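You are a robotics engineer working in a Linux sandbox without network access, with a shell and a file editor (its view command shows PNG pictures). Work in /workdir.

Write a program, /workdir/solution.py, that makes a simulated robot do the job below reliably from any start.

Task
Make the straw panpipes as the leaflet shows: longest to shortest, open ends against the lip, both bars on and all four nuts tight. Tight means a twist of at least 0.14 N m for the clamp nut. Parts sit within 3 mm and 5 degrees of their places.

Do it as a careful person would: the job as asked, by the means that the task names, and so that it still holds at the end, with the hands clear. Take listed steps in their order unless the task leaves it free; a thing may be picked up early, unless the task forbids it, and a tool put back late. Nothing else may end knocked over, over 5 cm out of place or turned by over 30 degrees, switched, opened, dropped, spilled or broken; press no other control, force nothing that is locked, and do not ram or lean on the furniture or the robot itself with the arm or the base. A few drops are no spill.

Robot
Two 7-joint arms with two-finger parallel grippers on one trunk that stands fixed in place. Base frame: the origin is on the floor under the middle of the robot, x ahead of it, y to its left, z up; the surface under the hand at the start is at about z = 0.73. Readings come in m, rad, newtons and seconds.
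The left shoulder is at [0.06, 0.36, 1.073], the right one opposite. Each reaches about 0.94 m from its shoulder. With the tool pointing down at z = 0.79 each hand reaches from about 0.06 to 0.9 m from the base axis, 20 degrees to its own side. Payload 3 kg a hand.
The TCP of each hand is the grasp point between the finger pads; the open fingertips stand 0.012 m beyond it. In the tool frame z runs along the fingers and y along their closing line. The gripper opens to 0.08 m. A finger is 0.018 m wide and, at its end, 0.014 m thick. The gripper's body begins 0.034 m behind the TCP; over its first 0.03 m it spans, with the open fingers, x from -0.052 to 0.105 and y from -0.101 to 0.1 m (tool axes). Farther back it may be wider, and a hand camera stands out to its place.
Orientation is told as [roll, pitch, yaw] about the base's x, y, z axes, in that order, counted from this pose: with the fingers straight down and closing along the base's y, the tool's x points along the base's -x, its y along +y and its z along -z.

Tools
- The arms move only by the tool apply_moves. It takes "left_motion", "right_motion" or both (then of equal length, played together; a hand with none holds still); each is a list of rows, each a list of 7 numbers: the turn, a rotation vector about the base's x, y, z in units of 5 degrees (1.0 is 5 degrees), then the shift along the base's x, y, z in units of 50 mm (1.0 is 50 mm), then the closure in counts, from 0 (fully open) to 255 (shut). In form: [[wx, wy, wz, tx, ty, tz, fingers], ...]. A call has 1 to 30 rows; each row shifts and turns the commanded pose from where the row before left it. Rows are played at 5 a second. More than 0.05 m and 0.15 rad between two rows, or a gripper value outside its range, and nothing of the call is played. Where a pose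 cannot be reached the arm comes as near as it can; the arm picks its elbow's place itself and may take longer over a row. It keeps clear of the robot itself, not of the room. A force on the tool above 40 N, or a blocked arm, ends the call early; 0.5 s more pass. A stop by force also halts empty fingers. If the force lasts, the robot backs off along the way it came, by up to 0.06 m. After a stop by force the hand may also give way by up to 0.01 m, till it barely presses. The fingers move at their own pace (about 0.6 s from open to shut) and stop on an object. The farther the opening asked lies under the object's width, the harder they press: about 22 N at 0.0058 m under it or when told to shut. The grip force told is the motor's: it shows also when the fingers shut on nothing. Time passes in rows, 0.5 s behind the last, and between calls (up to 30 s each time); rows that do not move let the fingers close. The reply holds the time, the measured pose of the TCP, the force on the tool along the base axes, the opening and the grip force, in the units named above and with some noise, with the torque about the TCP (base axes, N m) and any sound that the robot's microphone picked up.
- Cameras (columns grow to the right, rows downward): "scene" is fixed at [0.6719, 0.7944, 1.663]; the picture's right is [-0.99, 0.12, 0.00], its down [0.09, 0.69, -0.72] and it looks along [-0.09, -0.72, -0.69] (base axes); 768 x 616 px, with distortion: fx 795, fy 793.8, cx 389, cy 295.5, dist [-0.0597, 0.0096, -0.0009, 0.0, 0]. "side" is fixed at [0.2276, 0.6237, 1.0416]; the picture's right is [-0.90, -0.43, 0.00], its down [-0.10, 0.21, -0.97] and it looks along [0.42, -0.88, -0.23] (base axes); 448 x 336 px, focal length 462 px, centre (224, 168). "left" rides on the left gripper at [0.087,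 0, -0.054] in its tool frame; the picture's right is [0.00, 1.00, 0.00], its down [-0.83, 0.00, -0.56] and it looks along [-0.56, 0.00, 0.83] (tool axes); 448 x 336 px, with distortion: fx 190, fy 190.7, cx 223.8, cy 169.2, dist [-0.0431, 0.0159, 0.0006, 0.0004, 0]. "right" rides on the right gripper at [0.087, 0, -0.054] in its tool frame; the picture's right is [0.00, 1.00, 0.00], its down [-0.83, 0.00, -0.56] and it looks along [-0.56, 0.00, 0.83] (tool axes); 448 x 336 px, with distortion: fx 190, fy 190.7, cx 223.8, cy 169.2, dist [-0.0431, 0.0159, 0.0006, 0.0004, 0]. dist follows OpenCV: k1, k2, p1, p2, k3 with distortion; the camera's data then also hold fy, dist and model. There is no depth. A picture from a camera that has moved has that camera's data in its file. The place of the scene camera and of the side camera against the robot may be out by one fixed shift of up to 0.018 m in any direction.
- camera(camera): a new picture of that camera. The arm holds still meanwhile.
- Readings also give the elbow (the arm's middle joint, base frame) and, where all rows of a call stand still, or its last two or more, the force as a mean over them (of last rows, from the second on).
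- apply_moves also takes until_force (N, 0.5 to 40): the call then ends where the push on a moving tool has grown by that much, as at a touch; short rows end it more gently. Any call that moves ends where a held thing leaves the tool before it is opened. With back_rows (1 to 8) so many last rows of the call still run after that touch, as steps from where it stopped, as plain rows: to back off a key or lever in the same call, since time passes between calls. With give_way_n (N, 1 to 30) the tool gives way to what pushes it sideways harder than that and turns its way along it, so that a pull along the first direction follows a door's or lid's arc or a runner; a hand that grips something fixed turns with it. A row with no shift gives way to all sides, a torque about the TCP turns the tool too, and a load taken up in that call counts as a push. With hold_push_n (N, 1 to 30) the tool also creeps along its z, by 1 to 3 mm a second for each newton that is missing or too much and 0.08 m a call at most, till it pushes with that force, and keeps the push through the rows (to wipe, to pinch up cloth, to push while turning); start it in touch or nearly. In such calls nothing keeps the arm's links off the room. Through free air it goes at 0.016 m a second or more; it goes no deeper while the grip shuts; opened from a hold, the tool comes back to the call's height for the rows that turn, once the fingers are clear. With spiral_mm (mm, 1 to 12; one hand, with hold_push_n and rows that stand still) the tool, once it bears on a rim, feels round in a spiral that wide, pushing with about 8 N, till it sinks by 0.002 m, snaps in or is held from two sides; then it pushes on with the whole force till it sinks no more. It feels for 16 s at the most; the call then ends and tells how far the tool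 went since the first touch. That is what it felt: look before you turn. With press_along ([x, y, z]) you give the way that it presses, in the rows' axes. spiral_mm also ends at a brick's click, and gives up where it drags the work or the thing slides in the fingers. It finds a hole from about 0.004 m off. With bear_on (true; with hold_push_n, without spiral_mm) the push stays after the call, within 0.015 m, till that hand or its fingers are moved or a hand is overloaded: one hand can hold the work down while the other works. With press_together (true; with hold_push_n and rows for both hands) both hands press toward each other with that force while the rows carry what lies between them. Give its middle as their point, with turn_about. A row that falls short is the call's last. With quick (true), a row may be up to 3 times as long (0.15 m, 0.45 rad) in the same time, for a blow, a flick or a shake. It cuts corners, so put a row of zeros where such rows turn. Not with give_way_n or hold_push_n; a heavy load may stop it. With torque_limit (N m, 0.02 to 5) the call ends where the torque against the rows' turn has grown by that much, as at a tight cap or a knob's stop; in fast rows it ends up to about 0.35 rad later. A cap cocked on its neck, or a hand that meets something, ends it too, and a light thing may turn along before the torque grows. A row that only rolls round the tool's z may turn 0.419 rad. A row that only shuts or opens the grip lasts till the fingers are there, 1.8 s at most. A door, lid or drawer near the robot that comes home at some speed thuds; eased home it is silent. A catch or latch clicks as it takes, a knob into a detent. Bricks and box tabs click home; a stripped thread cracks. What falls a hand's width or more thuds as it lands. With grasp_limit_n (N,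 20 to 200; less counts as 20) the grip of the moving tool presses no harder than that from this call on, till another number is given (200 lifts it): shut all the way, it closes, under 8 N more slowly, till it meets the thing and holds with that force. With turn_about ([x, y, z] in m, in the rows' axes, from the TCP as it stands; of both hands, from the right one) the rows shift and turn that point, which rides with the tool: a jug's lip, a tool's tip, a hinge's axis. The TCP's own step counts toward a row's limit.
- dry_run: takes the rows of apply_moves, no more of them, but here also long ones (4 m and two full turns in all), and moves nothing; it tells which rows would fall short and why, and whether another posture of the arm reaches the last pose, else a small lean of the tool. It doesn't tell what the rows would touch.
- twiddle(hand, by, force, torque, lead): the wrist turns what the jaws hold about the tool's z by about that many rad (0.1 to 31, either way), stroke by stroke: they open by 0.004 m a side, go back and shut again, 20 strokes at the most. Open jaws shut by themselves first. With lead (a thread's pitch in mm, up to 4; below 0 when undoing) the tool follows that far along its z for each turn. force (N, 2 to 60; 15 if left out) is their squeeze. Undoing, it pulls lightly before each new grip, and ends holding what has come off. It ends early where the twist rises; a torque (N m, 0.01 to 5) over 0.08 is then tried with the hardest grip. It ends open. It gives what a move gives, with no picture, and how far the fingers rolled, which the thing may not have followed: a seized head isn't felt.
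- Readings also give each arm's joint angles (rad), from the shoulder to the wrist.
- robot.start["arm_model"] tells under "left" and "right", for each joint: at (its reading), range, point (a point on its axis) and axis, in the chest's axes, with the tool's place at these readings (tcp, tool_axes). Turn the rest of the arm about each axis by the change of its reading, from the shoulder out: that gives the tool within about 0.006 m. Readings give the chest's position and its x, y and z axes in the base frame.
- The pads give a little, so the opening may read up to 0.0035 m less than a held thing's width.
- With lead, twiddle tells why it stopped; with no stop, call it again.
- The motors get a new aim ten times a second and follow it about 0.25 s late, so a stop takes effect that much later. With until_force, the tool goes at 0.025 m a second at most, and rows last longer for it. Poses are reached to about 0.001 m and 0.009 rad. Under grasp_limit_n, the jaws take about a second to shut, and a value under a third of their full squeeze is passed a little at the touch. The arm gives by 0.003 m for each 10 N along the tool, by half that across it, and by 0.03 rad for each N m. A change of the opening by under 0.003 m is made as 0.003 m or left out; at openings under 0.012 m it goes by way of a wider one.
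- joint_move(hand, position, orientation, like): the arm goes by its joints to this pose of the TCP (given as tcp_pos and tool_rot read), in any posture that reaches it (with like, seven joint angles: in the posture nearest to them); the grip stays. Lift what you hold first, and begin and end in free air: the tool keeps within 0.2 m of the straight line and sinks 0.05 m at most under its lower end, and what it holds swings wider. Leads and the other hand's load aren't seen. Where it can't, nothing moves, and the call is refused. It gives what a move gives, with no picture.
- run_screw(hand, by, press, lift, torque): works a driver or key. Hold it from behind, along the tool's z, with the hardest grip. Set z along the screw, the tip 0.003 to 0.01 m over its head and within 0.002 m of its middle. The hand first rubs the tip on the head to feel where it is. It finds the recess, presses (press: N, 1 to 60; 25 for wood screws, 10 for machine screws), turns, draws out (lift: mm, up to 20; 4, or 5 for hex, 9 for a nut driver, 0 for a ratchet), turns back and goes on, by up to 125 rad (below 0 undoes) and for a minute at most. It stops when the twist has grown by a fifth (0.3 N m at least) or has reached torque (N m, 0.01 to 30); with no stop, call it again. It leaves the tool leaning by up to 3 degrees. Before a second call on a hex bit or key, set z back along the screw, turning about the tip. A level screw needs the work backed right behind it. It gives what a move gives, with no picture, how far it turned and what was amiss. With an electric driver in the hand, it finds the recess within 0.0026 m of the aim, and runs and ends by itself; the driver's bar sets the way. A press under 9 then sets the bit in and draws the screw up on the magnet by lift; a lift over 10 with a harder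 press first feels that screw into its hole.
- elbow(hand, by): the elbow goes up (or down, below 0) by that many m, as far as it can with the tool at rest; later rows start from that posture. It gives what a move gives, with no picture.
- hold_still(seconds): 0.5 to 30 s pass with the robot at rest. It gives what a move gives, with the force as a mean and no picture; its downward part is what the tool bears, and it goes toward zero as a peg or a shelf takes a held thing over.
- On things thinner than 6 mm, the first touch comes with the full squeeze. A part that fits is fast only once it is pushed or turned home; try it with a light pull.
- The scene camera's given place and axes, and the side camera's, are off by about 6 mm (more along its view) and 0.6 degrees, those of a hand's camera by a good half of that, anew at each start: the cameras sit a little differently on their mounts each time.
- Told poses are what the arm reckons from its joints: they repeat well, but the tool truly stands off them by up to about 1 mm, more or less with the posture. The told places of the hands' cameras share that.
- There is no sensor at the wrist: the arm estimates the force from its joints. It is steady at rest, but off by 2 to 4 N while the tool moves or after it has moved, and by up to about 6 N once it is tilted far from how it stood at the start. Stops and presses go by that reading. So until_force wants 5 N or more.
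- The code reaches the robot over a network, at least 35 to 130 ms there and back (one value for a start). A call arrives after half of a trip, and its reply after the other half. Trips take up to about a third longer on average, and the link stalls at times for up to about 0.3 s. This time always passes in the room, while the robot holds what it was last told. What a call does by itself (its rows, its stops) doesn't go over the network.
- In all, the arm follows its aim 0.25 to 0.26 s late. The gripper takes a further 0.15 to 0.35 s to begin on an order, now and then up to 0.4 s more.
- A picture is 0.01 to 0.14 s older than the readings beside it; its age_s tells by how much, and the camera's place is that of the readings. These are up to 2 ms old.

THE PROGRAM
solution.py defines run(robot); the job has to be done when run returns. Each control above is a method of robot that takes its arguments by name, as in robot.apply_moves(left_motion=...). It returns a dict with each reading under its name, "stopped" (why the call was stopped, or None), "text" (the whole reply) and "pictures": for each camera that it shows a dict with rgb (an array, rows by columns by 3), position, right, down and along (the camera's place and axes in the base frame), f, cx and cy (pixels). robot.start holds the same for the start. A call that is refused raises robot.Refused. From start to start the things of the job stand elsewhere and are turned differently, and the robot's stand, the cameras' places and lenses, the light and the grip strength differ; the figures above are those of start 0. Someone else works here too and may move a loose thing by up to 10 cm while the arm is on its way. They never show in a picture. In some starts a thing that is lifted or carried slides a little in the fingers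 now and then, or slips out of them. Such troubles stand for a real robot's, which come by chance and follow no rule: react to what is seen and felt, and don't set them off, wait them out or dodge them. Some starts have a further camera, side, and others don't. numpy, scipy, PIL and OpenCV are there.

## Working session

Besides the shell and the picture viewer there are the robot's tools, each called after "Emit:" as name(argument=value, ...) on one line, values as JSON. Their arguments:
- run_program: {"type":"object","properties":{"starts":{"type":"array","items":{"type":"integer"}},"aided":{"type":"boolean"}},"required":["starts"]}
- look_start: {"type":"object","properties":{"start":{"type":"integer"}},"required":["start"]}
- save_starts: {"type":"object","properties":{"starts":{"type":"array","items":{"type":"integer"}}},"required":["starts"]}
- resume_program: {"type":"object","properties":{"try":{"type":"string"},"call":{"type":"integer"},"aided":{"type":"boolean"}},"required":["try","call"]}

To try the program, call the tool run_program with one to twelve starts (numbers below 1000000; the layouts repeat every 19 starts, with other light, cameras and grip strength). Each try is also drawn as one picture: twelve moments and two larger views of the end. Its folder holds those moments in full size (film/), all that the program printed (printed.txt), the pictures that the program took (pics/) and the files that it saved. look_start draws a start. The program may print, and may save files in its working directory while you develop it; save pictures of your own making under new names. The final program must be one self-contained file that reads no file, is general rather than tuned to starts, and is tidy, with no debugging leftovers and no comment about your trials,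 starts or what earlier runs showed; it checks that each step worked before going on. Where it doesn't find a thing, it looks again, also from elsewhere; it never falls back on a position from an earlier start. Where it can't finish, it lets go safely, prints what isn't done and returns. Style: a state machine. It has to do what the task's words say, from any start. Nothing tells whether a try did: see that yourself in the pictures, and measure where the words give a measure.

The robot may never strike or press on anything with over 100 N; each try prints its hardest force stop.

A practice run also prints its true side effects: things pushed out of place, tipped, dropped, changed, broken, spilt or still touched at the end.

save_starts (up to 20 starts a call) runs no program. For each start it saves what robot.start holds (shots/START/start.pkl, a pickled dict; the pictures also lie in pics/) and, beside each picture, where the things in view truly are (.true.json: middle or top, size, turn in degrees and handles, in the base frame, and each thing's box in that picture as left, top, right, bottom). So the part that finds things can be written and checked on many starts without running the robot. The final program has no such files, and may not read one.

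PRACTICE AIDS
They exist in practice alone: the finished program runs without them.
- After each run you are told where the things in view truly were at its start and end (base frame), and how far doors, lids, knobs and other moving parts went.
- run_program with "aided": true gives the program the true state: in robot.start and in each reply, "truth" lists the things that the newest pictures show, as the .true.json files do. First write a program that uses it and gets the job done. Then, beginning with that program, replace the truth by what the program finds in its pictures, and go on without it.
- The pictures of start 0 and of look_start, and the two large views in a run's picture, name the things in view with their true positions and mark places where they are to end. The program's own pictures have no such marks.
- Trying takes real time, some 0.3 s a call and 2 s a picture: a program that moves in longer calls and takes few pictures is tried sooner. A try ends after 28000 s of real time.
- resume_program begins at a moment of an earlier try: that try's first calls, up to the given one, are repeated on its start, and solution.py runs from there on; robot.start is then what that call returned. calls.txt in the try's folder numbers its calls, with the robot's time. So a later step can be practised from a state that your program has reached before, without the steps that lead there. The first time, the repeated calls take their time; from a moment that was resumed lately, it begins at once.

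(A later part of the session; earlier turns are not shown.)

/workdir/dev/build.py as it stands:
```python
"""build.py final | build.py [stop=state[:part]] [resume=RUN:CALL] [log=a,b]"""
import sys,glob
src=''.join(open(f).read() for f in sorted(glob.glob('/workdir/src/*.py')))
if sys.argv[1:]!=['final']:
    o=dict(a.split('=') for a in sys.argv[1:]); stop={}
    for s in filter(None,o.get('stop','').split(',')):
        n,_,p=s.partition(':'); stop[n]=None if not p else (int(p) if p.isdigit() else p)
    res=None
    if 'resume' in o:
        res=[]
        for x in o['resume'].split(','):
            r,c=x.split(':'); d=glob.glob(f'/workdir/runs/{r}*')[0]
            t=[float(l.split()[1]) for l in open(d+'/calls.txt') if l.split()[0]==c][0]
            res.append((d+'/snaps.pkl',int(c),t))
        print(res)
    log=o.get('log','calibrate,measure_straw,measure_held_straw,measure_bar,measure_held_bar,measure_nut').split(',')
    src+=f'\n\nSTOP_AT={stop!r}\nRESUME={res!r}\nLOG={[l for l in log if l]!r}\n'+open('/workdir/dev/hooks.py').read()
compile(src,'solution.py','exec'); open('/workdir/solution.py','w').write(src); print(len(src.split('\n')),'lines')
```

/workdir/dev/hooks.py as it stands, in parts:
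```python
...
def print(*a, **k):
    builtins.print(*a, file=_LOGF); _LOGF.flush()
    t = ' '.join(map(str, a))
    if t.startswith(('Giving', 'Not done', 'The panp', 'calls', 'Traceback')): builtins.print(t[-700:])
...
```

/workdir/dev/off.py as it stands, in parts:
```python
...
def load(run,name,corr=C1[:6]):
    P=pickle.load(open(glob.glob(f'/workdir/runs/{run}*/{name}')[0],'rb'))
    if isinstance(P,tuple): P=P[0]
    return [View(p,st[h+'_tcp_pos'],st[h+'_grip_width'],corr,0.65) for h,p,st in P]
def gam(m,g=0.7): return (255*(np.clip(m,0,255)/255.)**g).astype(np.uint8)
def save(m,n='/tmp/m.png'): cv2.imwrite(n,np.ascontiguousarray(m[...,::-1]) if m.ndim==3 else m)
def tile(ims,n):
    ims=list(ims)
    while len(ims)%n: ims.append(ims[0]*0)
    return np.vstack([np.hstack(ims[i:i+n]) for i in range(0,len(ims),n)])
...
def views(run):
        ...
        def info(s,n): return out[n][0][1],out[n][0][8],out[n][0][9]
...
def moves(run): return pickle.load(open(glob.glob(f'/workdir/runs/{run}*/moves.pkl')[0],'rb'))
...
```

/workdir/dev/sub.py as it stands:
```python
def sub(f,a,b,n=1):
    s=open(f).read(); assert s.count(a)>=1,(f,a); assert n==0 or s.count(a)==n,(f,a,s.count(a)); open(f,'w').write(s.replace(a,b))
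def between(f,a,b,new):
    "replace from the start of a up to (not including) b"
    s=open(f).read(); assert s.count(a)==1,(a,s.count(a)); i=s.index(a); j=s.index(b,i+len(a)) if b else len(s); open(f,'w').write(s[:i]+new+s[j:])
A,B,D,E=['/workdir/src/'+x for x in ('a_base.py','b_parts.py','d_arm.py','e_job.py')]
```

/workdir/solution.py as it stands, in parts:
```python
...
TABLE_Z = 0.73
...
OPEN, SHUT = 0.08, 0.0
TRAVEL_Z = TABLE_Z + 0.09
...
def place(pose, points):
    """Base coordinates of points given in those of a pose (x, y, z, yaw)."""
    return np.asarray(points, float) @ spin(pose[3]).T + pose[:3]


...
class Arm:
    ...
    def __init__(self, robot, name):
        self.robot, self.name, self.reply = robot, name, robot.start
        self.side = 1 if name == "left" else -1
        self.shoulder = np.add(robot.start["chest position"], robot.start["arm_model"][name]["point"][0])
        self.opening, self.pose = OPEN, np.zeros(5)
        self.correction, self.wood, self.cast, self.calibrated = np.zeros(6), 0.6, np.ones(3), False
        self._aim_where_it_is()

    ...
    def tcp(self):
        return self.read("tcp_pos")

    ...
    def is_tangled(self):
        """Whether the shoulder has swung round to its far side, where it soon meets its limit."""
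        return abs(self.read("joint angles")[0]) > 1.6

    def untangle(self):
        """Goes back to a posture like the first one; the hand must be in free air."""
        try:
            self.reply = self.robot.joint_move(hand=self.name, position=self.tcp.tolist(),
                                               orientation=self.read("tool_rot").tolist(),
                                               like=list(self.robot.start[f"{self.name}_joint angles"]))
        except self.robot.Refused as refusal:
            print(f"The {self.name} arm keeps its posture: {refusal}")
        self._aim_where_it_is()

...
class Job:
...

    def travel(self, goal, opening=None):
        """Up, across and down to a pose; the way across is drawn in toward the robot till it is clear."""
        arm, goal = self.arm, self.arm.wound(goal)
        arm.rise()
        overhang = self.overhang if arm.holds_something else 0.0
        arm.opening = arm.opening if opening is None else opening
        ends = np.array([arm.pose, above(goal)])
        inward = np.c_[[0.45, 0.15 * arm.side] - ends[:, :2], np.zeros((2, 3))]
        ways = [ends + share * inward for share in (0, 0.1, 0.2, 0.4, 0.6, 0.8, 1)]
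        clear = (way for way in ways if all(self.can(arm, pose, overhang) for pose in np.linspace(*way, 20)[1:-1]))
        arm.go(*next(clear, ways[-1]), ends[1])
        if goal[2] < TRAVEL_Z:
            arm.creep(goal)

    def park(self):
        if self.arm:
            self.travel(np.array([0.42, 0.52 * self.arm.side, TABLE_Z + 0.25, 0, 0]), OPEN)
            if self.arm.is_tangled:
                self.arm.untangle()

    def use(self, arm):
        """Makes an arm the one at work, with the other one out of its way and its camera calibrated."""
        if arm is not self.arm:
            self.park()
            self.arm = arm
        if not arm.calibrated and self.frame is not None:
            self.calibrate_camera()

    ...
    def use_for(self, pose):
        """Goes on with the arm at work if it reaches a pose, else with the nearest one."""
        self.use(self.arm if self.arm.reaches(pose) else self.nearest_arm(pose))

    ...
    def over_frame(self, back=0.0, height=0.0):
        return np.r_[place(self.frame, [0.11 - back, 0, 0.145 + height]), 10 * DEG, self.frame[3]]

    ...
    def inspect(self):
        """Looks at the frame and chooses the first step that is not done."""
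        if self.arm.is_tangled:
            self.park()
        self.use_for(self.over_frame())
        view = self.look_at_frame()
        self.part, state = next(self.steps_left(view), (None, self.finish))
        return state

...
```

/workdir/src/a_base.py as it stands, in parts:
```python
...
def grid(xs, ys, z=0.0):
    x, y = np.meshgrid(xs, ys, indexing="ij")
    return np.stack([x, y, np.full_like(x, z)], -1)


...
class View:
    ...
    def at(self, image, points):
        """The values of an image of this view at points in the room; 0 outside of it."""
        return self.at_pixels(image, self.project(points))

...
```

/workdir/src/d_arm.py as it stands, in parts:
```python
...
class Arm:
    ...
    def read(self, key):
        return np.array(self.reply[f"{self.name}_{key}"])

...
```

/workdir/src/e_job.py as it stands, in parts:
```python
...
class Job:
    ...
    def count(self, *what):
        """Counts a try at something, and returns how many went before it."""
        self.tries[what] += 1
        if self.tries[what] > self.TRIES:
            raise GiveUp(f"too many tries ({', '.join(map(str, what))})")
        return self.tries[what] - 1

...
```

```bash
cd /workdir; python3 - <<'E'
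import pickle,numpy as np
s=pickle.load(open('shots/0/start.pkl','rb'))
import pprint
pprint.pprint(s['arm_model'])
E
```

```text
{'left': {'at': [0.1679, -0.13561, 0.11589, 2.30785, 0.01885, 0.96883, 0.2721],
          'axis': [[0.0, 0.0, -1.0],
                   [0.1672, 0.9859, 0.0],
                   [0.1333, -0.0226, -0.9908],
                   [0.279, 0.9602, 0.0156],
                   [-0.7938, 0.2214, 0.5665],
                   [0.2688, 0.9632, 0.0001],
                   [0.0002, -0.0002, 1.0]],
          'point': [[0.06, 0.36, 0.0],
                    [0.06, 0.36, 0.0],
                    [0.0179, 0.3671, 0.3131],
                    [0.0963, 0.3442, 0.3242],
                    [0.4457, 0.2451, 0.1746],
                    [0.4457, 0.2451, 0.1746],
                    [0.5305, 0.2214, 0.0676]],
          'range': [[-2.86234, 2.86234],
                    [-1.72788, 1.72788],
                    [-2.86234, 2.86234],
                    [0.10472, 3.03687],
                    [-2.86234, 2.86234],
                    [-0.57596, 3.12414],
                    [-3.64774, 2.07694]],
          'slides': [False, False, False, False, False, False, False],
          'tcp': [0.5304, 0.2214, -0.0324],
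          'tool_axes': [[-1.0, 0.0, 0.0002],
                        [0.0, 1.0, 0.0002],
                        [-0.0002, 0.0002, -1.0]]},
 'right': {'at': [0.03805,
                  -0.20508,
                  0.08046,
                  2.4843,
                  0.02164,
                  0.86219,
                  0.10297],
           'axis': [[0.0, 0.0, 1.0],
                    [-0.038, 0.9993, 0.0],
                    [-0.2034, -0.0077, 0.9791],
                    [-0.1166, 0.9931, -0.0164],
                    [0.755, 0.0779, -0.6511],
                    [-0.1026, 0.9947, 0.0],
                    [-0.0004, 0.0, -1.0]],
           'point': [[0.06, -0.36, 0.0],
                     [0.06, -0.36, 0.0],
                     [-0.0043, -0.3624, 0.3094],
                     [0.0759, -0.3528, 0.3261],
                     [0.4191, -0.3156, 0.1387],
                     [0.4191, -0.3156, 0.1387],
                     [0.5066, -0.3065, 0.0317]],
           'range': [[-2.86234, 2.86234],
                     [-1.72788, 1.72788],
                     [-2.86234, 2.86234],
                     [0.10472, 3.03687],
                     [-2.86234, 2.86234],
                     [-0.57596, 3.12414],
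                     [-3.64774, 2.07694]],
           'slides': [False, False, False, False, False, False, False],
           'tcp': [0.5065, -0.3065, -0.0683],
           'tool_axes': [[-1.0, 0.0002, 0.0004],
                         [0.0002, 1.0, 0.0],
                         [-0.0004, 0.0, -1.0]]}}
```

```bash
cd /workdir; python3 - <<'E'
import pickle,numpy as np,glob
np.set_printoptions(precision=2,suppress=True,linewidth=200)
for f in sorted(glob.glob('runs/0[34]*/moves.pkl'))[-45:]:
    m=pickle.load(open(f,'rb'))
    if len(m)<300: continue
    s=f.split('/')[1]+' %d '%len(m)
    for n in ('left','right'):
        J=np.array([x[5]['joint angles'] for x in m if x[2]==n and x[5].get('joint angles') is not None])
        if not len(J): continue
        s+=f' {n[0]} j1 {J[:,0].min():.1f}..{J[:,0].max():.1f} j2 {J[:,1].min():.1f}..{J[:,1].max():.1f} j3 {J[:,2].min():.1f}..{J[:,2].max():.1f} j5 {J[:,4].min():.1f}..{J[:,4].max():.1f} |'
    print(s, open(f.replace('moves.pkl','calls.txt')).read().count('joint_move'))
E
grep -c joint_move runs/045*/calls.txt
```

```text
034_start3 770  l j1 -0.4..0.9 j2 -0.3..1.3 j3 -0.2..0.8 j5 -0.9..0.1 | r j1 -0.5..2.3 j2 0.1..1.4 j3 -2.3..0.8 j5 -0.9..1.6 | 0
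034_start5 710  l j1 -0.3..0.9 j2 -0.3..1.3 j3 -0.3..0.7 j5 -0.8..0.2 | r j1 -0.5..0.8 j2 -0.5..1.2 j3 -0.8..0.8 j5 -0.7..0.9 | 0
034_start6 731  l j1 -0.3..0.9 j2 -0.3..1.2 j3 -0.3..0.7 j5 -0.8..0.2 | r j1 -0.6..0.8 j2 -0.4..1.2 j3 -0.7..0.8 j5 -0.7..0.8 | 0
034_start8 766  l j1 -0.3..0.9 j2 -0.3..1.2 j3 -0.3..0.7 j5 -0.8..0.2 | r j1 -0.5..0.8 j2 -0.4..1.2 j3 -0.7..0.8 j5 -0.7..0.8 | 0
034_start9 970  l j1 -0.3..0.9 j2 -0.3..1.3 j3 -0.3..0.7 j5 -0.8..0.2 | r j1 -0.6..0.7 j2 -0.4..1.2 j3 -0.6..0.9 j5 -0.7..0.7 | 0
038_start9 473  r j1 -0.2..0.3 j2 -0.3..0.8 j3 -0.2..0.1 j5 -0.1..-0.0 | 0
039_start14 1235  r j1 0.5..0.9 j2 -0.5..0.8 j3 -0.9..-0.3 j5 -0.5..0.7 | 0
040_start38 777  l j1 -0.1..0.9 j2 -0.3..1.3 j3 -0.3..0.7 j5 -0.8..0.1 | r j1 -0.5..1.1 j2 -0.4..1.2 j3 -0.7..0.8 j5 -0.7..0.8 | 0
040_start42 727  l j1 -0.2..0.9 j2 -0.3..1.2 j3 -0.3..0.7 j5 -0.8..0.2 | r j1 -0.6..0.7 j2 -0.4..1.2 j3 -0.6..0.8 j5 -0.7..0.7 | 0
040_start44 748  l j1 -0.1..0.9 j2 -0.4..1.2 j3 -0.4..0.7 j5 -0.8..0.2 | r j1 -0.6..0.8 j2 -0.4..1.2 j3 -0.6..0.8 j5 -0.7..0.8 | 0
040_start45 737  l j1 -0.2..-0.2 j2 -0.3..-0.3 j3 -0.3..-0.3 j5 -0.1..-0.1 | r j1 -0.7..0.9 j2 -0.4..1.3 j3 -0.8..0.9 j5 -0.7..0.9 | 0
040_start47 677  l j1 -0.2..0.9 j2 -0.4..1.3 j3 -0.4..0.7 j5 -0.8..0.2 | r j1 -0.6..0.9 j2 -0.4..1.2 j3 -0.8..0.8 j5 -0.7..0.9 | 0
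040_start48 867  l j1 -1.1..0.9 j2 -0.4..1.6 j3 -0.3..1.0 j5 -1.3..0.4 | r j1 -0.5..0.8 j2 -0.4..1.4 j3 -0.7..0.7 j5 -0.7..0.8 | 0
040_start50 829  l j1 -0.1..0.9 j2 -0.4..1.3 j3 -0.6..0.7 j5 -0.7..0.4 | r j1 -0.3..0.9 j2 -0.4..1.3 j3 -0.8..0.6 j5 -0.7..0.9 | 0
040_start51 747  l j1 -0.1..-0.1 j2 -0.4..-0.4 j3 -0.3..-0.3 j5 -0.1..-0.1 | r j1 -0.7..1.0 j2 -0.4..1.3 j3 -0.7..0.9 j5 -0.7..0.8 | 0
040_start52 751  l j1 -0.1..-0.1 j2 -0.4..-0.4 j3 -0.4..-0.4 j5 -0.2..-0.2 | r j1 -0.6..0.9 j2 -0.4..1.3 j3 -0.7..0.8 j5 -0.7..0.8 | 0
040_start53 881  l j1 -0.1..0.9 j2 -0.4..1.3 j3 -0.4..0.7 j5 -0.8..0.2 | r j1 -0.6..0.9 j2 -0.4..1.2 j3 -0.7..0.8 j5 -0.7..0.8 | 0
040_start55 903  l j1 -0.1..0.9 j2 -0.4..1.2 j3 -0.4..0.7 j5 -0.8..0.2 | r j1 -0.6..1.2 j2 -0.4..1.3 j3 -0.7..0.8 j5 -0.7..0.8 | 0
040_start56 840  l j1 -0.6..1.9 j2 -0.4..1.4 j3 -2.3..0.6 j5 -0.6..1.0 | r j1 -0.3..0.7 j2 -0.4..1.3 j3 -0.5..0.5 j5 -0.7..0.6 | 1
044_start39 784  l j1 -0.1..0.9 j2 -0.4..1.3 j3 -0.4..0.7 j5 -0.8..0.2 | r j1 -0.5..1.0 j2 -0.5..1.2 j3 -0.9..0.7 j5 -0.7..1.0 | 0
044_start40 744  l j1 -0.2..0.9 j2 -0.4..1.3 j3 -0.3..0.7 j5 -0.8..0.2 | r j1 -0.6..0.8 j2 -0.4..1.2 j3 -0.7..0.8 j5 -0.7..0.8 | 0
044_start41 731  l j1 -0.1..0.9 j2 -0.4..1.2 j3 -0.4..0.7 j5 -0.8..0.2 | r j1 -0.6..0.7 j2 -0.4..1.3 j3 -0.5..0.9 j5 -0.7..0.6 | 0
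044_start43 773  l j1 -0.2..0.9 j2 -0.4..1.3 j3 -0.4..0.7 j5 -0.8..0.2 | r j1 -0.6..0.7 j2 -0.4..1.2 j3 -0.5..0.8 j5 -0.7..0.6 | 0
044_start46 807  l j1 -0.2..0.9 j2 -0.3..1.2 j3 -0.3..0.7 j5 -0.8..0.2 | r j1 -0.6..0.9 j2 -0.5..1.2 j3 -0.8..0.8 j5 -0.7..0.9 | 0
044_start49 732  l j1 -0.1..1.1 j2 -0.4..1.3 j3 -0.6..0.7 j5 -0.7..0.3 | r j1 -0.6..0.8 j2 -0.4..1.2 j3 -0.7..0.8 j5 -0.7..0.8 | 0
044_start54 770  l j1 -0.2..0.9 j2 -0.4..1.2 j3 -0.5..0.7 j5 -0.8..0.3 | r j1 -0.5..0.8 j2 -0.4..1.3 j3 -0.6..0.7 j5 -0.7..0.7 | 0
044_start57 781  l j1 -0.1..0.9 j2 -0.4..1.3 j3 -0.3..0.7 j5 -0.8..0.2 | r j1 -0.6..1.2 j2 -0.4..1.2 j3 -0.6..0.8 j5 -0.7..0.7 | 0
044_start61 880  l j1 -0.1..0.9 j2 -0.4..1.3 j3 -0.4..0.7 j5 -0.8..0.2 | r j1 -0.6..0.7 j2 -0.4..1.2 j3 -0.6..0.9 j5 -0.7..0.7 | 0
044_start67 848  l j1 -1.2..0.9 j2 -0.5..1.6 j3 -0.3..1.0 j5 -1.4..0.4 | r j1 -0.5..0.8 j2 -0.4..1.4 j3 -0.7..0.7 j5 -0.7..0.8 | 0
044_start72 748  l j1 -0.3..0.9 j2 -0.3..1.3 j3 -0.3..0.8 j5 -0.9..0.1 | r j1 -0.6..0.9 j2 -0.4..1.2 j3 -0.8..0.8 j5 -0.7..0.9 | 0
044_start75 838  l j1 -0.2..1.5 j2 -0.6..1.4 j3 -1.0..0.4 j5 -0.6..0.8 | r j1 -0.2..0.8 j2 -0.4..1.3 j3 -0.7..0.4 j5 -0.6..0.7 | 0
047_start103 430  l j1 -0.1..2.1 j2 -0.9..1.3 j3 -2.5..0.6 j5 -0.9..1.0 | r j1 -2.4..0.8 j2 -1.7..1.1 j3 -0.6..2.0 j5 -0.7..1.9 | 4
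048_start12 446  l j1 -0.2..2.9 j2 -1.7..1.2 j3 -2.4..0.6 j5 -1.7..1.0 | r j1 -0.5..1.8 j2 -0.5..1.3 j3 -2.2..0.5 j5 -0.7..1.0 | 2
048_start13 448  l j1 -0.1..1.3 j2 -0.5..1.2 j3 -0.9..0.5 j5 -0.6..0.3 | r j1 -0.7..2.4 j2 -0.9..1.2 j3 -2.5..0.9 j5 -1.2..1.0 | 1
runs/045_start100/calls.txt:0
runs/045_start101/calls.txt:0
runs/045_start102/calls.txt:0
runs/045_start103/calls.txt:0
runs/045_start104/calls.txt:0
runs/045_start105/calls.txt:0
runs/045_start106/calls.txt:0
runs/045_start107/calls.txt:0
runs/045_start108/calls.txt:0
runs/045_start109/calls.txt:0
runs/045_start110/calls.txt:0
runs/045_start111/calls.txt:0
```

```bash
cd /workdir; python3 - <<'E'
exec(open('/workdir/dev/sub.py').read())
between(D,'''        """Whether the shoulder has swung round to its far side''','''    def untangle(self):''','''        """Whether the upper arm has rolled so far that the shoulder may soon meet its limits."""
        return abs(self.read("joint angles")[2]) > 1.15

''')
sub(D,'''        self.shoulder = np.add(robot.start["chest position"], robot.start["arm_model"][name]["point"][0])
''','''        self.shoulder = np.add(robot.start["chest position"], robot.start["arm_model"][name]["point"][0])
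        self.parking = np.array([0.42, 0.52 * self.side, TABLE_Z + 0.25, 0, 0])
''')
sub(E,'''    def travel(self, goal, opening=None):
        """Up, across and down to a pose; the way across is drawn in toward the robot till it is clear."""
''','''    def travel(self, goal, opening=None):
        """Takes the hand to a pose; a tangled arm is first put right at its parking place."""
        arm = self.arm
        if arm.is_tangled:
            try:
                self.cross(arm.parking, opening)
            finally:
                if arm.tcp[2] > TRAVEL_Z + 0.1:
                    arm.untangle()
        self.cross(goal, opening)

    def cross(self, goal, opening):
        """Up, across and down to a pose; the way across is drawn in toward the robot till it is clear."""
''')
between(E,'''            self.travel(np.array([0.42, 0.52 * self.arm.side''','''    def use(self, arm):''','''            self.travel(self.arm.parking, OPEN)

''')
sub(E,'''        if self.arm.is_tangled:
            self.park()
        self.use_for(self.over_frame())''','''        self.use_for(self.over_frame())''')
E
tail -40 runs/048_start103/solution.py; cat runs/048_start103/log.txt | sed -n 1,200p | grep -v '^     ' | tail -40
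```

```text
        if name in STOP_AT and (STOP_AT[name] is None or STOP_AT[name] == s.part): return None
        return f(s)
    g.__name__ = name; setattr(Job, name, g)
for _n in 'find_frame inspect recover draw_frame_in square_frame finish fetch_straw set_straw_aside lay_straw seat_straw fetch_bar set_bar_aside roll_bar_over lay_bar fetch_nut set_nut_aside start_nut check_nut run_nut_down tighten_nut'.split():
    if hasattr(Job, _n): _state(_n)
def run(robot):
    r = _Robot(robot)
    try:
        if RESUME:
            R = min(RESUME, key=lambda x: abs(x[2] - robot.start['t']))
            name, d, arms, cur = pickle.loads(pickle.load(open(R[0], 'rb'))[R[1]])
            DEV['calls'] = R[1]
            st = dict(pickle.load(open('/workdir/shots/0/start.pkl', 'rb'))); st0 = dict(st); st.update(r.hold_still(seconds=0.5)); r.start = st
            j = Job(r); j.__dict__.update(d)
            for a, x in zip(j.arms, arms):
                a.__dict__.update(x)
                if a.name == cur: j.arm = a
            j.find_frame = getattr(j, name); r.start = st0
        else: j = Job(r)
        DEV['job'] = j
        j.__dict__.setdefault('put_aside', [])
        j.run()
    except Exception: traceback.print_exc(); print(traceback.format_exc())
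    finally:
        pickle.dump(DEV['views'], open('views.pkl', 'wb')); pickle.dump(DEV['snaps'], open('snaps.pkl', 'wb')); pickle.dump(DEV['moves'], open('moves.pkl', 'wb'))
        print('calls', DEV['calls'], 't', DEV['t'], 'cpu %.0f' % time.process_time())

_spot = spot_straw
def spot_straw(view, number, allowed):
    r = _spot(view, number, allowed)
    j = DEV['job']
    if r is None or number not in (0, 1, 3, 7, 10) or j.tries['straw', number] > 1: return r
    return np.r_[point_on(r, STRAW_LENGTHS[number] - PLUG), wrap(r[3] + np.pi), 0]
_lay = Job.lay_bar
def lay_bar(s):
    if s.tries['bar', s.part] == 1:
        if s.part == 'white': return s.set_bar_aside
        raise Hitch('forced')
    return _lay(s)
Job.lay_bar = lay_bar
[104 t=177] lay_straw 1 left 
lay_straw: the straw is held the wrong way round
[106 t=182] recover 1 left 
[110 t=192] inspect 1 left 
[113 t=199] fetch_straw 1 right [591.3, -232.3, 735.9, 1.4]
[130 t=228] lay_straw 1 right 
[135 t=237] inspect 1 right 
[138 t=240] seat_straw 1 right 
[141 t=248] inspect 1 right 
[144 t=251] fetch_straw 2 right [591.1, -232.5, 735.9, 1.3]
[170 t=294] lay_straw 2 right 
[175 t=302] inspect 2 right 
[178 t=306] seat_straw 2 right 
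[181 t=313] inspect 2 right 
[184 t=316] fetch_straw 3 right [591.1, -232.6, 735.9, 0.6]
[194 t=339] lay_straw 3 left 
lay_straw: the left hand does not get to [ 0.662 -0.185  0.82 ]
[197 t=345] recover 3 left 
recover: the left hand does not get to [ 0.391 -0.151  0.82 ]
[200 t=348] recover 3 left 
recover: the left hand does not get to [ 0.391 -0.151  0.82 ]
[203 t=350] recover 3 left 
recover: the left hand does not get to [ 0.391 -0.151  0.82 ]
[206 t=353] recover 3 left 
recover: the left hand does not get to [ 0.391 -0.151  0.82 ]
[209 t=355] recover 3 left 
recover: the left hand does not get to [ 0.391 -0.151  0.82 ]
[212 t=357] recover 3 left 
recover: the left hand does not get to [ 0.391 -0.151  0.82 ]
[215 t=360] recover 3 left 
recover: the left hand does not get to [ 0.391 -0.151  0.82 ]
[218 t=362] recover 3 left 
recover: the left hand does not get to [ 0.391 -0.151  0.82 ]
[221 t=364] recover 3 left 
recover: the left hand does not get to [ 0.391 -0.151  0.82 ]
Giving up: too many tries (recover failed, 3).
[224 t=367] recover 3 left 
the left hand does not get to [ 0.391 -0.151  0.82 ]
Not done: 8 straws, the white bar, the black bar, the rear left nut, the front left nut, the rear right nut, the front right nut.
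calls 228 t 372.9 cpu 29
```

```bash
cd /workdir; tail -14 runs/048_start103/solution.py > dev/stress.py; head -3 dev/stress.py; grep STOP_AT= runs/048_start103/solution.py; python3 dev/build.py stop=fetch_nut && cat dev/stress.py >> solution.py && python3 -c "compile(open('solution.py').read(),'s','exec')"
```

```text
_spot = spot_straw
def spot_straw(view, number, allowed):
STOP_AT={'fetch_nut': None}
1899 lines
```

Emit:
run_program(starts=[103,12,6], aided=true)

```text
start 103: the program ran to its end; ended at 1080 s after 616 calls; force stops 0; side effects: none; picture: runs/049_start103/film.png
truly, at the start (base frame, m): panpipe frame middle [0.722, -0.233, 0.752], turned -90.0 degrees; long straw pipe middle [0.653, -0.481, 0.75], turned -87.0 degrees; long straw pipe middle [0.643, 0.121, 0.75], turned -90.0 degrees; long straw pipe middle [0.637, -0.608, 0.75], turned -87.0 degrees; long straw pipe middle [0.628, 0.205, 0.75], turned -90.0 degrees; long straw pipe middle [0.619, 0.037, 0.75], turned -90.0 degrees; long straw pipe middle [0.611, -0.526, 0.749], turned -87.0 degrees; long straw pipe middle [0.604, -0.005, 0.75], turned -90.0 degrees; short straw pipe middle [0.6, 0.163, 0.75], turned -90.0 degrees; short straw pipe middle [0.596, -0.569, 0.75], turned -87.0 degrees; short straw pipe middle [0.589, 0.079, 0.75], turned -90.0 degrees; short straw pipe middle [0.582, -0.443, 0.75], turned -87.0 degrees; clamp bar middle [0.525, -0.217, 0.748], turned -87.0 degrees; clamp bar middle [0.569, -0.215, 0.748], turned -87.0 degrees; clamp nut middle [0.727, 0.004, 0.743], turned -87.0 degrees; clamp nut middle [0.737, -0.436, 0.743], turned -95.0 degrees
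truly, at the end (base frame, m): panpipe frame middle [0.68, -0.232, 0.752], turned -90.0 degrees; long straw pipe middle [0.713, -0.112, 0.748], turned -90.0 degrees; long straw pipe middle [0.701, -0.136, 0.748], turned -90.0 degrees; long straw pipe middle [0.691, -0.16, 0.748], turned -90.0 degrees; long straw pipe middle [0.686, -0.184, 0.748], turned -90.0 degrees; long straw pipe middle [0.677, -0.208, 0.748], turned -90.0 degrees; long straw pipe middle [0.669, -0.232, 0.748], turned -90.0 degrees; long straw pipe middle [0.662, -0.256, 0.748], turned -90.0 degrees; short straw pipe middle [0.658, -0.279, 0.748], turned -90.0 degrees; short straw pipe middle [0.652, -0.304, 0.748], turned -90.0 degrees; short straw pipe middle [0.647, -0.329, 0.748], turned -90.0 degrees; short straw pipe middle [0.644, -0.352, 0.748], turned -90.0 degrees; clamp bar middle [0.619, -0.232, 0.759], turned -90.0 degrees; clamp bar middle [0.713, -0.232, 0.759], turned -109.0 degrees; clamp nut middle [0.728, 0.005, 0.743], turned -87.0 degrees; clamp nut middle [0.737, -0.436, 0.743], turned -95.0 degrees
Not done: the rear left nut, the front left nut, the rear right nut, the front right nut.
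calls 616 t 1080.0 cpu 105

start 12: the program ran to its end; ended at 1028 s after 570 calls; force stops 0; side effects: none; picture: runs/049_start12/film.png
truly, at the start (base frame, m): panpipe frame middle [0.724, -0.17, 0.752], turned -90.0 degrees; long straw pipe middle [0.656, -0.427, 0.75], turned -90.0 degrees; long straw pipe middle [0.643, 0.171, 0.75], turned -90.0 degrees; long straw pipe middle [0.633, -0.553, 0.75], turned -90.0 degrees; long straw pipe middle [0.628, 0.255, 0.75], turned -90.0 degrees; long straw pipe middle [0.619, 0.087, 0.75], turned -90.0 degrees; long straw pipe middle [0.612, -0.469, 0.749], turned -90.0 degrees; long straw pipe middle [0.604, 0.045, 0.75], turned -90.0 degrees; short straw pipe middle [0.6, 0.213, 0.75], turned -90.0 degrees; short straw pipe middle [0.595, -0.511, 0.75], turned -90.0 degrees; short straw pipe middle [0.589, 0.129, 0.75], turned -90.0 degrees; short straw pipe middle [0.587, -0.385, 0.75], turned -90.0 degrees; clamp bar middle [0.533, -0.17, 0.748], turned -90.0 degrees; clamp bar middle [0.577, -0.17, 0.748], turned -90.0 degrees; clamp nut middle [0.837, 0.08, 0.74], turned -82.0 degrees; clamp nut middle [0.781, -0.386, 0.743], turned 12.0 degrees
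truly, at the end (base frame, m): panpipe frame middle [0.683, -0.168, 0.752], turned -90.0 degrees; long straw pipe middle [0.716, -0.049, 0.748], turned -90.0 degrees; long straw pipe middle [0.704, -0.072, 0.748], turned -90.0 degrees; long straw pipe middle [0.694, -0.096, 0.748], turned -90.0 degrees; long straw pipe middle [0.689, -0.121, 0.748], turned -178.0 degrees; long straw pipe middle [0.68, -0.144, 0.748], turned -90.0 degrees; long straw pipe middle [0.672, -0.168, 0.748], turned -90.0 degrees; long straw pipe middle [0.665, -0.192, 0.748], turned -90.0 degrees; short straw pipe middle [0.661, -0.216, 0.748], turned 90.0 degrees; short straw pipe middle [0.655, -0.24, 0.748], turned -147.0 degrees; short straw pipe middle [0.65, -0.264, 0.748], turned -89.0 degrees; short straw pipe middle [0.648, -0.288, 0.748], turned -90.0 degrees; clamp bar middle [0.621, -0.168, 0.759], turned -90.0 degrees; clamp bar middle [0.716, -0.167, 0.759], turned -109.0 degrees; clamp nut middle [0.837, 0.08, 0.74], turned -82.0 degrees; clamp nut middle [0.781, -0.386, 0.743], turned 12.0 degrees
Not done: the rear left nut, the front left nut, the rear right nut, the front right nut.
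calls 570 t 1028.0 cpu 99

start 6: the program ran to its end; ended at 1010 s after 574 calls; force stops 0; side effects: none; picture: runs/049_start6/film.png
truly, at the start (base frame, m): panpipe frame middle [0.724, -0.22, 0.752], turned -90.0 degrees; long straw pipe middle [0.656, -0.477, 0.75], turned -90.0 degrees; long straw pipe middle [0.643, 0.121, 0.75], turned -90.0 degrees; long straw pipe middle [0.633, -0.603, 0.75], turned -90.0 degrees; long straw pipe middle [0.628, 0.205, 0.75], turned -90.0 degrees; long straw pipe middle [0.619, 0.037, 0.75], turned -90.0 degrees; long straw pipe middle [0.612, -0.519, 0.749], turned -90.0 degrees; long straw pipe middle [0.604, -0.005, 0.75], turned -90.0 degrees; short straw pipe middle [0.6, 0.163, 0.75], turned -90.0 degrees; short straw pipe middle [0.595, -0.561, 0.75], turned -90.0 degrees; short straw pipe middle [0.589, 0.079, 0.75], turned -90.0 degrees; short straw pipe middle [0.587, -0.435, 0.75], turned -90.0 degrees; clamp bar middle [0.538, -0.219, 0.748], turned -90.0 degrees; clamp bar middle [0.582, -0.218, 0.748], turned -90.0 degrees; clamp nut middle [0.714, 0.001, 0.743], turned -51.0 degrees; clamp nut middle [0.798, -0.465, 0.743], turned -90.0 degrees
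truly, at the end (base frame, m): panpipe frame middle [0.682, -0.22, 0.752], turned -90.0 degrees; long straw pipe middle [0.716, -0.1, 0.748], turned -90.0 degrees; long straw pipe middle [0.704, -0.124, 0.748], turned -90.0 degrees; long straw pipe middle [0.694, -0.148, 0.748], turned -90.0 degrees; long straw pipe middle [0.688, -0.172, 0.748], turned -90.0 degrees; long straw pipe middle [0.679, -0.196, 0.748], turned -90.0 degrees; long straw pipe middle [0.671, -0.22, 0.748], turned -90.0 degrees; long straw pipe middle [0.664, -0.244, 0.748], turned -90.0 degrees; short straw pipe middle [0.66, -0.267, 0.748], turned -90.0 degrees; short straw pipe middle [0.654, -0.292, 0.748], turned 90.0 degrees; short straw pipe middle [0.649, -0.315, 0.748], turned -90.0 degrees; short straw pipe middle [0.647, -0.34, 0.748], turned -90.0 degrees; clamp bar middle [0.621, -0.219, 0.759], turned -90.0 degrees; clamp bar middle [0.716, -0.22, 0.759], turned -109.0 degrees; clamp nut middle [0.714, 0.001, 0.743], turned -51.0 degrees; clamp nut middle [0.798, -0.465, 0.743], turned -90.0 degrees
Not done: the rear left nut, the front left nut, the rear right nut, the front right nut.
calls 574 t 1009.6 cpu 94
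```

```bash
cd /workdir; for r in runs/049*; do echo == $r $(grep -c joint_move $r/calls.txt); grep -v '^     \|^\[' $r/log.txt; done
```

```text
== runs/049_start103 3
lay_straw: the straw is held the wrong way round
lay_straw: the straw is held the wrong way round
lay_straw: the straw is not in the fingers as it was
lay_straw: the straw is held the wrong way round
lay_straw: the straw is held the wrong way round
lay_bar: forced
   STOP 604 stopped in row 7 (right hand): the force on the tool changed by as much as was asked; the commanded pose now l
Not done: the rear left nut, the front left nut, the rear right nut, the front right nut.
calls 616 t 1080.0 cpu 105
== runs/049_start12 4
lay_straw: the straw is held the wrong way round
lay_straw: the straw is held the wrong way round
lay_straw: the straw is held the wrong way round
lay_straw: the straw is held the wrong way round
   STOP 478 stopped in row 5 (right hand): the held thing left the tool; the commanded pose is now the measured one
fetch_bar: the right hand was stopped: stopped in row 5 (right hand): the held thing left the tool; the commanded pose is now the measured one
lay_bar: forced
   STOP 540 stopped in row 7 (right hand): the force on the tool changed by as much as was asked; the commanded pose now l
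   STOP 553 stopped in row 7 (right hand): the force on the tool changed by as much as was asked; the commanded pose now l
   STOP 559 stopped in row 7 (right hand): the force on the tool changed by as much as was asked; the commanded pose now l
Not done: the rear left nut, the front left nut, the rear right nut, the front right nut.
calls 570 t 1028.0 cpu 99
== runs/049_start6 2
lay_straw: the straw is held the wrong way round
lay_straw: the straw is held the wrong way round
lay_straw: the straw is held the wrong way round
lay_straw: the straw is held the wrong way round
lay_straw: the straw is held the wrong way round
lay_bar: forced
Not done: the rear left nut, the front left nut, the rear right nut, the front right nut.
calls 574 t 1009.6 cpu 94
```

View /workdir/runs/049_start12/film.png

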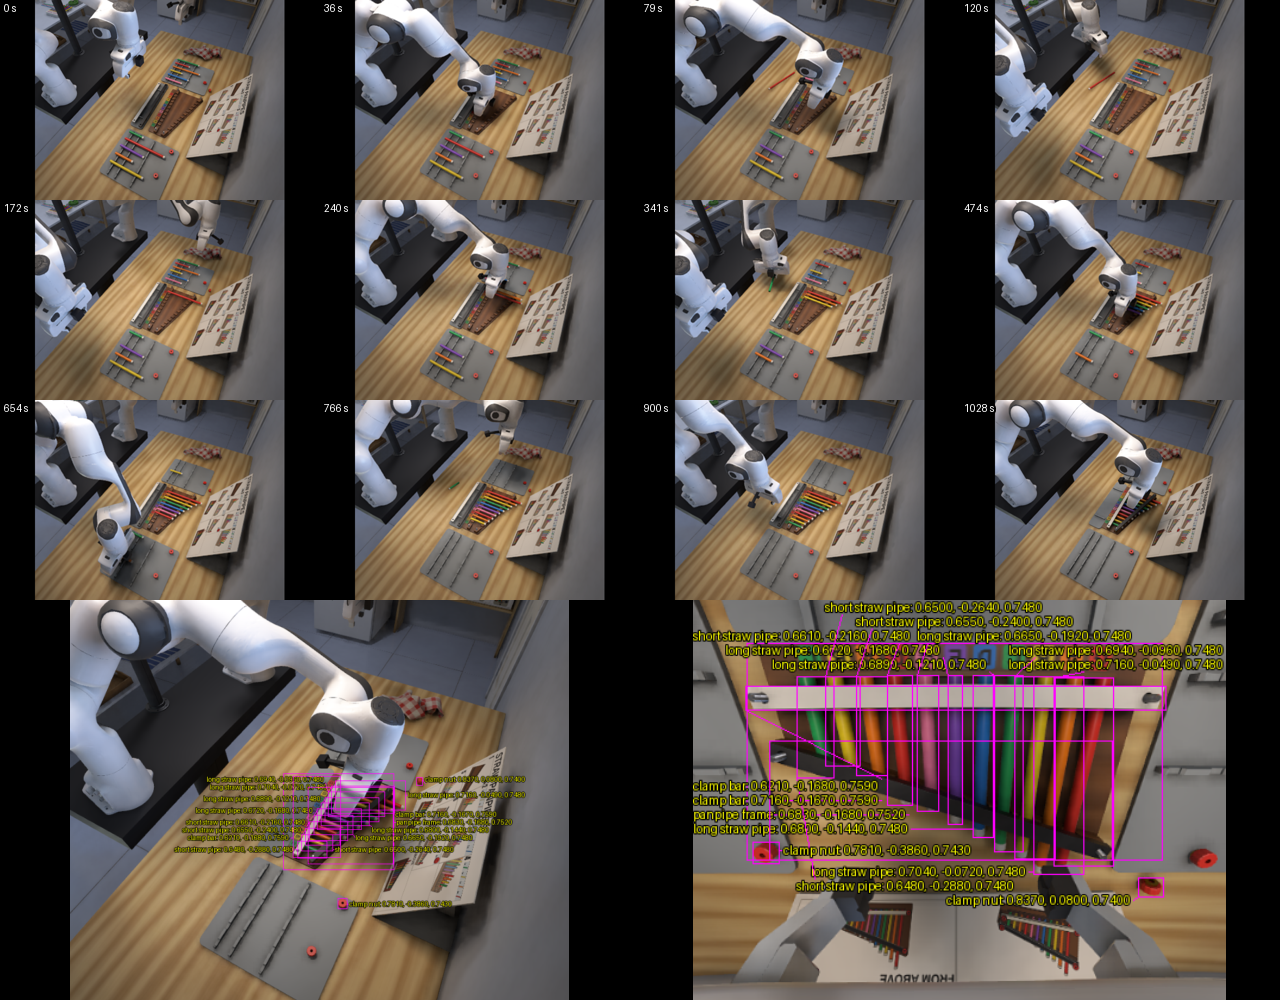

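```bash
cd /workdir; python3 - <<'E'
exec(open('dev/off.py').read())
ims=[]
for r in ('049_start6','049_start12'):
    V=views(r)
    n=[k for k in V.keys if V.info(k)[1]=='inspect']
    # last inspect before bars
    b=min(k for k in V.keys if V.info(k)[1]=='fetch_bar')
    v=V[max(k for k in n if k<b)]
    g=place(v.frame,grid(np.arange(-0.02,0.26,0.0005),np.arange(0.16,-0.16,-0.0005),0.016))[::-1]
    ims.append(gam(v.at(v.rgb,g)))
save(tile(ims,2))
E
```

```text
(no output)
```

View /tmp/m.png

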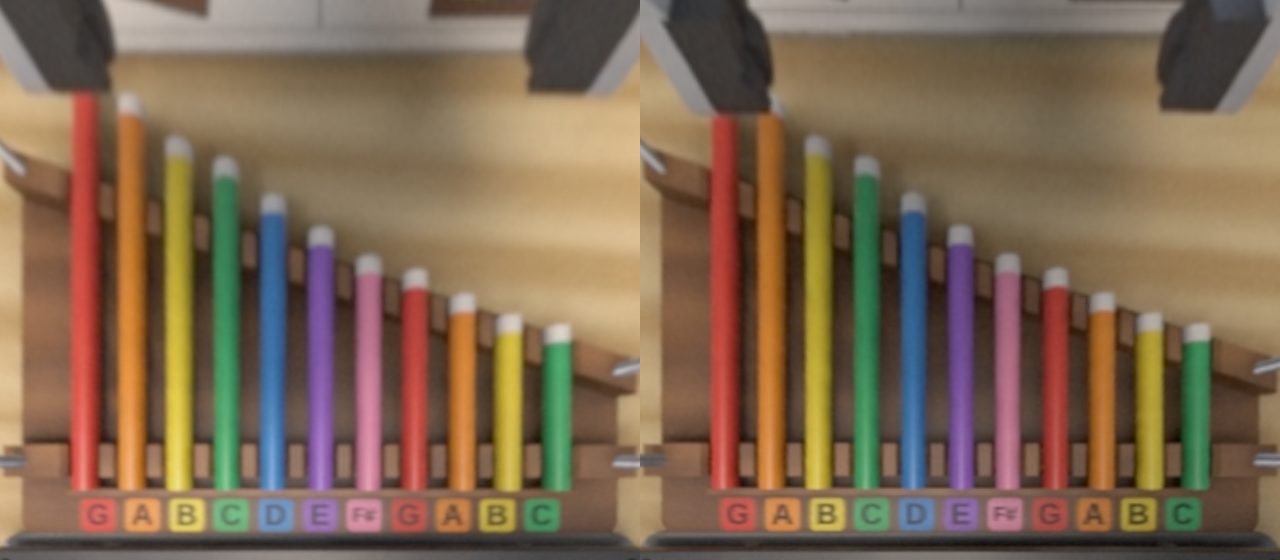

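```bash
cd /workdir; python3 dev/build.py final; awk 'length>120{print FILENAME": "FNR}' solution.py; python3 -m pyflakes solution.py 2>&1 | head; python3 - <<'E'
import ast,re
src=open('/workdir/solution.py').read()
t=ast.parse(src)
names=set()
for n in ast.walk(t):
    if isinstance(n,(ast.FunctionDef,ast.ClassDef)): names.add(n.name)
    if isinstance(n,ast.Name) and isinstance(n.ctx,ast.Store): names.add(n.id)
    if isinstance(n,ast.Attribute) and isinstance(n.ctx,ast.Store): names.add(n.attr)
    if isinstance(n,ast.alias): names.add(n.asname or n.name)
    if isinstance(n,ast.arg): names.add(n.arg)
for k in sorted(names):
    if len(re.findall(r'\b'+re.escape(k)+r'\b',src))<2: print('unused',k)
E
grep -n -i 'debug\|todo\|trial\|start [0-9]\|earlier\|open(' solution.py; grep -n 'def travel' -A 32 solution.py; cp solution.py dev/final_v2.py
```

```text
1809 lines
python3.13: No module named pyflakes
1085:    def travel(self, goal, opening=None):
1086-        """Takes the hand to a pose; a tangled arm is first put right at its parking place."""
1087-        arm = self.arm
1088-        if arm.is_tangled:
1089-            try:
1090-                self.cross(arm.parking, opening)
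1091-            finally:
1092-                if arm.tcp[2] > TRAVEL_Z + 0.1:
1093-                    arm.untangle()
1094-        self.cross(goal, opening)
1095-
1096-    def cross(self, goal, opening):
1097-        """Up, across and down to a pose; the way across is drawn in toward the robot till it is clear."""
1098-        arm, goal = self.arm, self.arm.wound(goal)
1099-        arm.rise()
1100-        overhang = self.overhang if arm.holds_something else 0.0
1101-        arm.opening = arm.opening if opening is None else opening
1102-        ends = np.array([arm.pose, above(goal)])
1103-        inward = np.c_[[0.45, 0.15 * arm.side] - ends[:, :2], np.zeros((2, 3))]
1104-        ways = [ends + share * inward for share in (0, 0.1, 0.2, 0.4, 0.6, 0.8, 1)]
1105-        clear = (way for way in ways if all(self.can(arm, pose, overhang) for pose in np.linspace(*way, 20)[1:-1]))
1106-        arm.go(*next(clear, ways[-1]), ends[1])
1107-        if goal[2] < TRAVEL_Z:
1108-            arm.creep(goal)
1109-
1110-    def park(self):
1111-        if self.arm:
1112-            self.travel(self.arm.parking, OPEN)
1113-
1114-    def use(self, arm):
1115-        """Makes an arm the one at work, with the other one out of its way and its camera calibrated."""
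1116-        if arm is not self.arm:
1117-            self.park()
```

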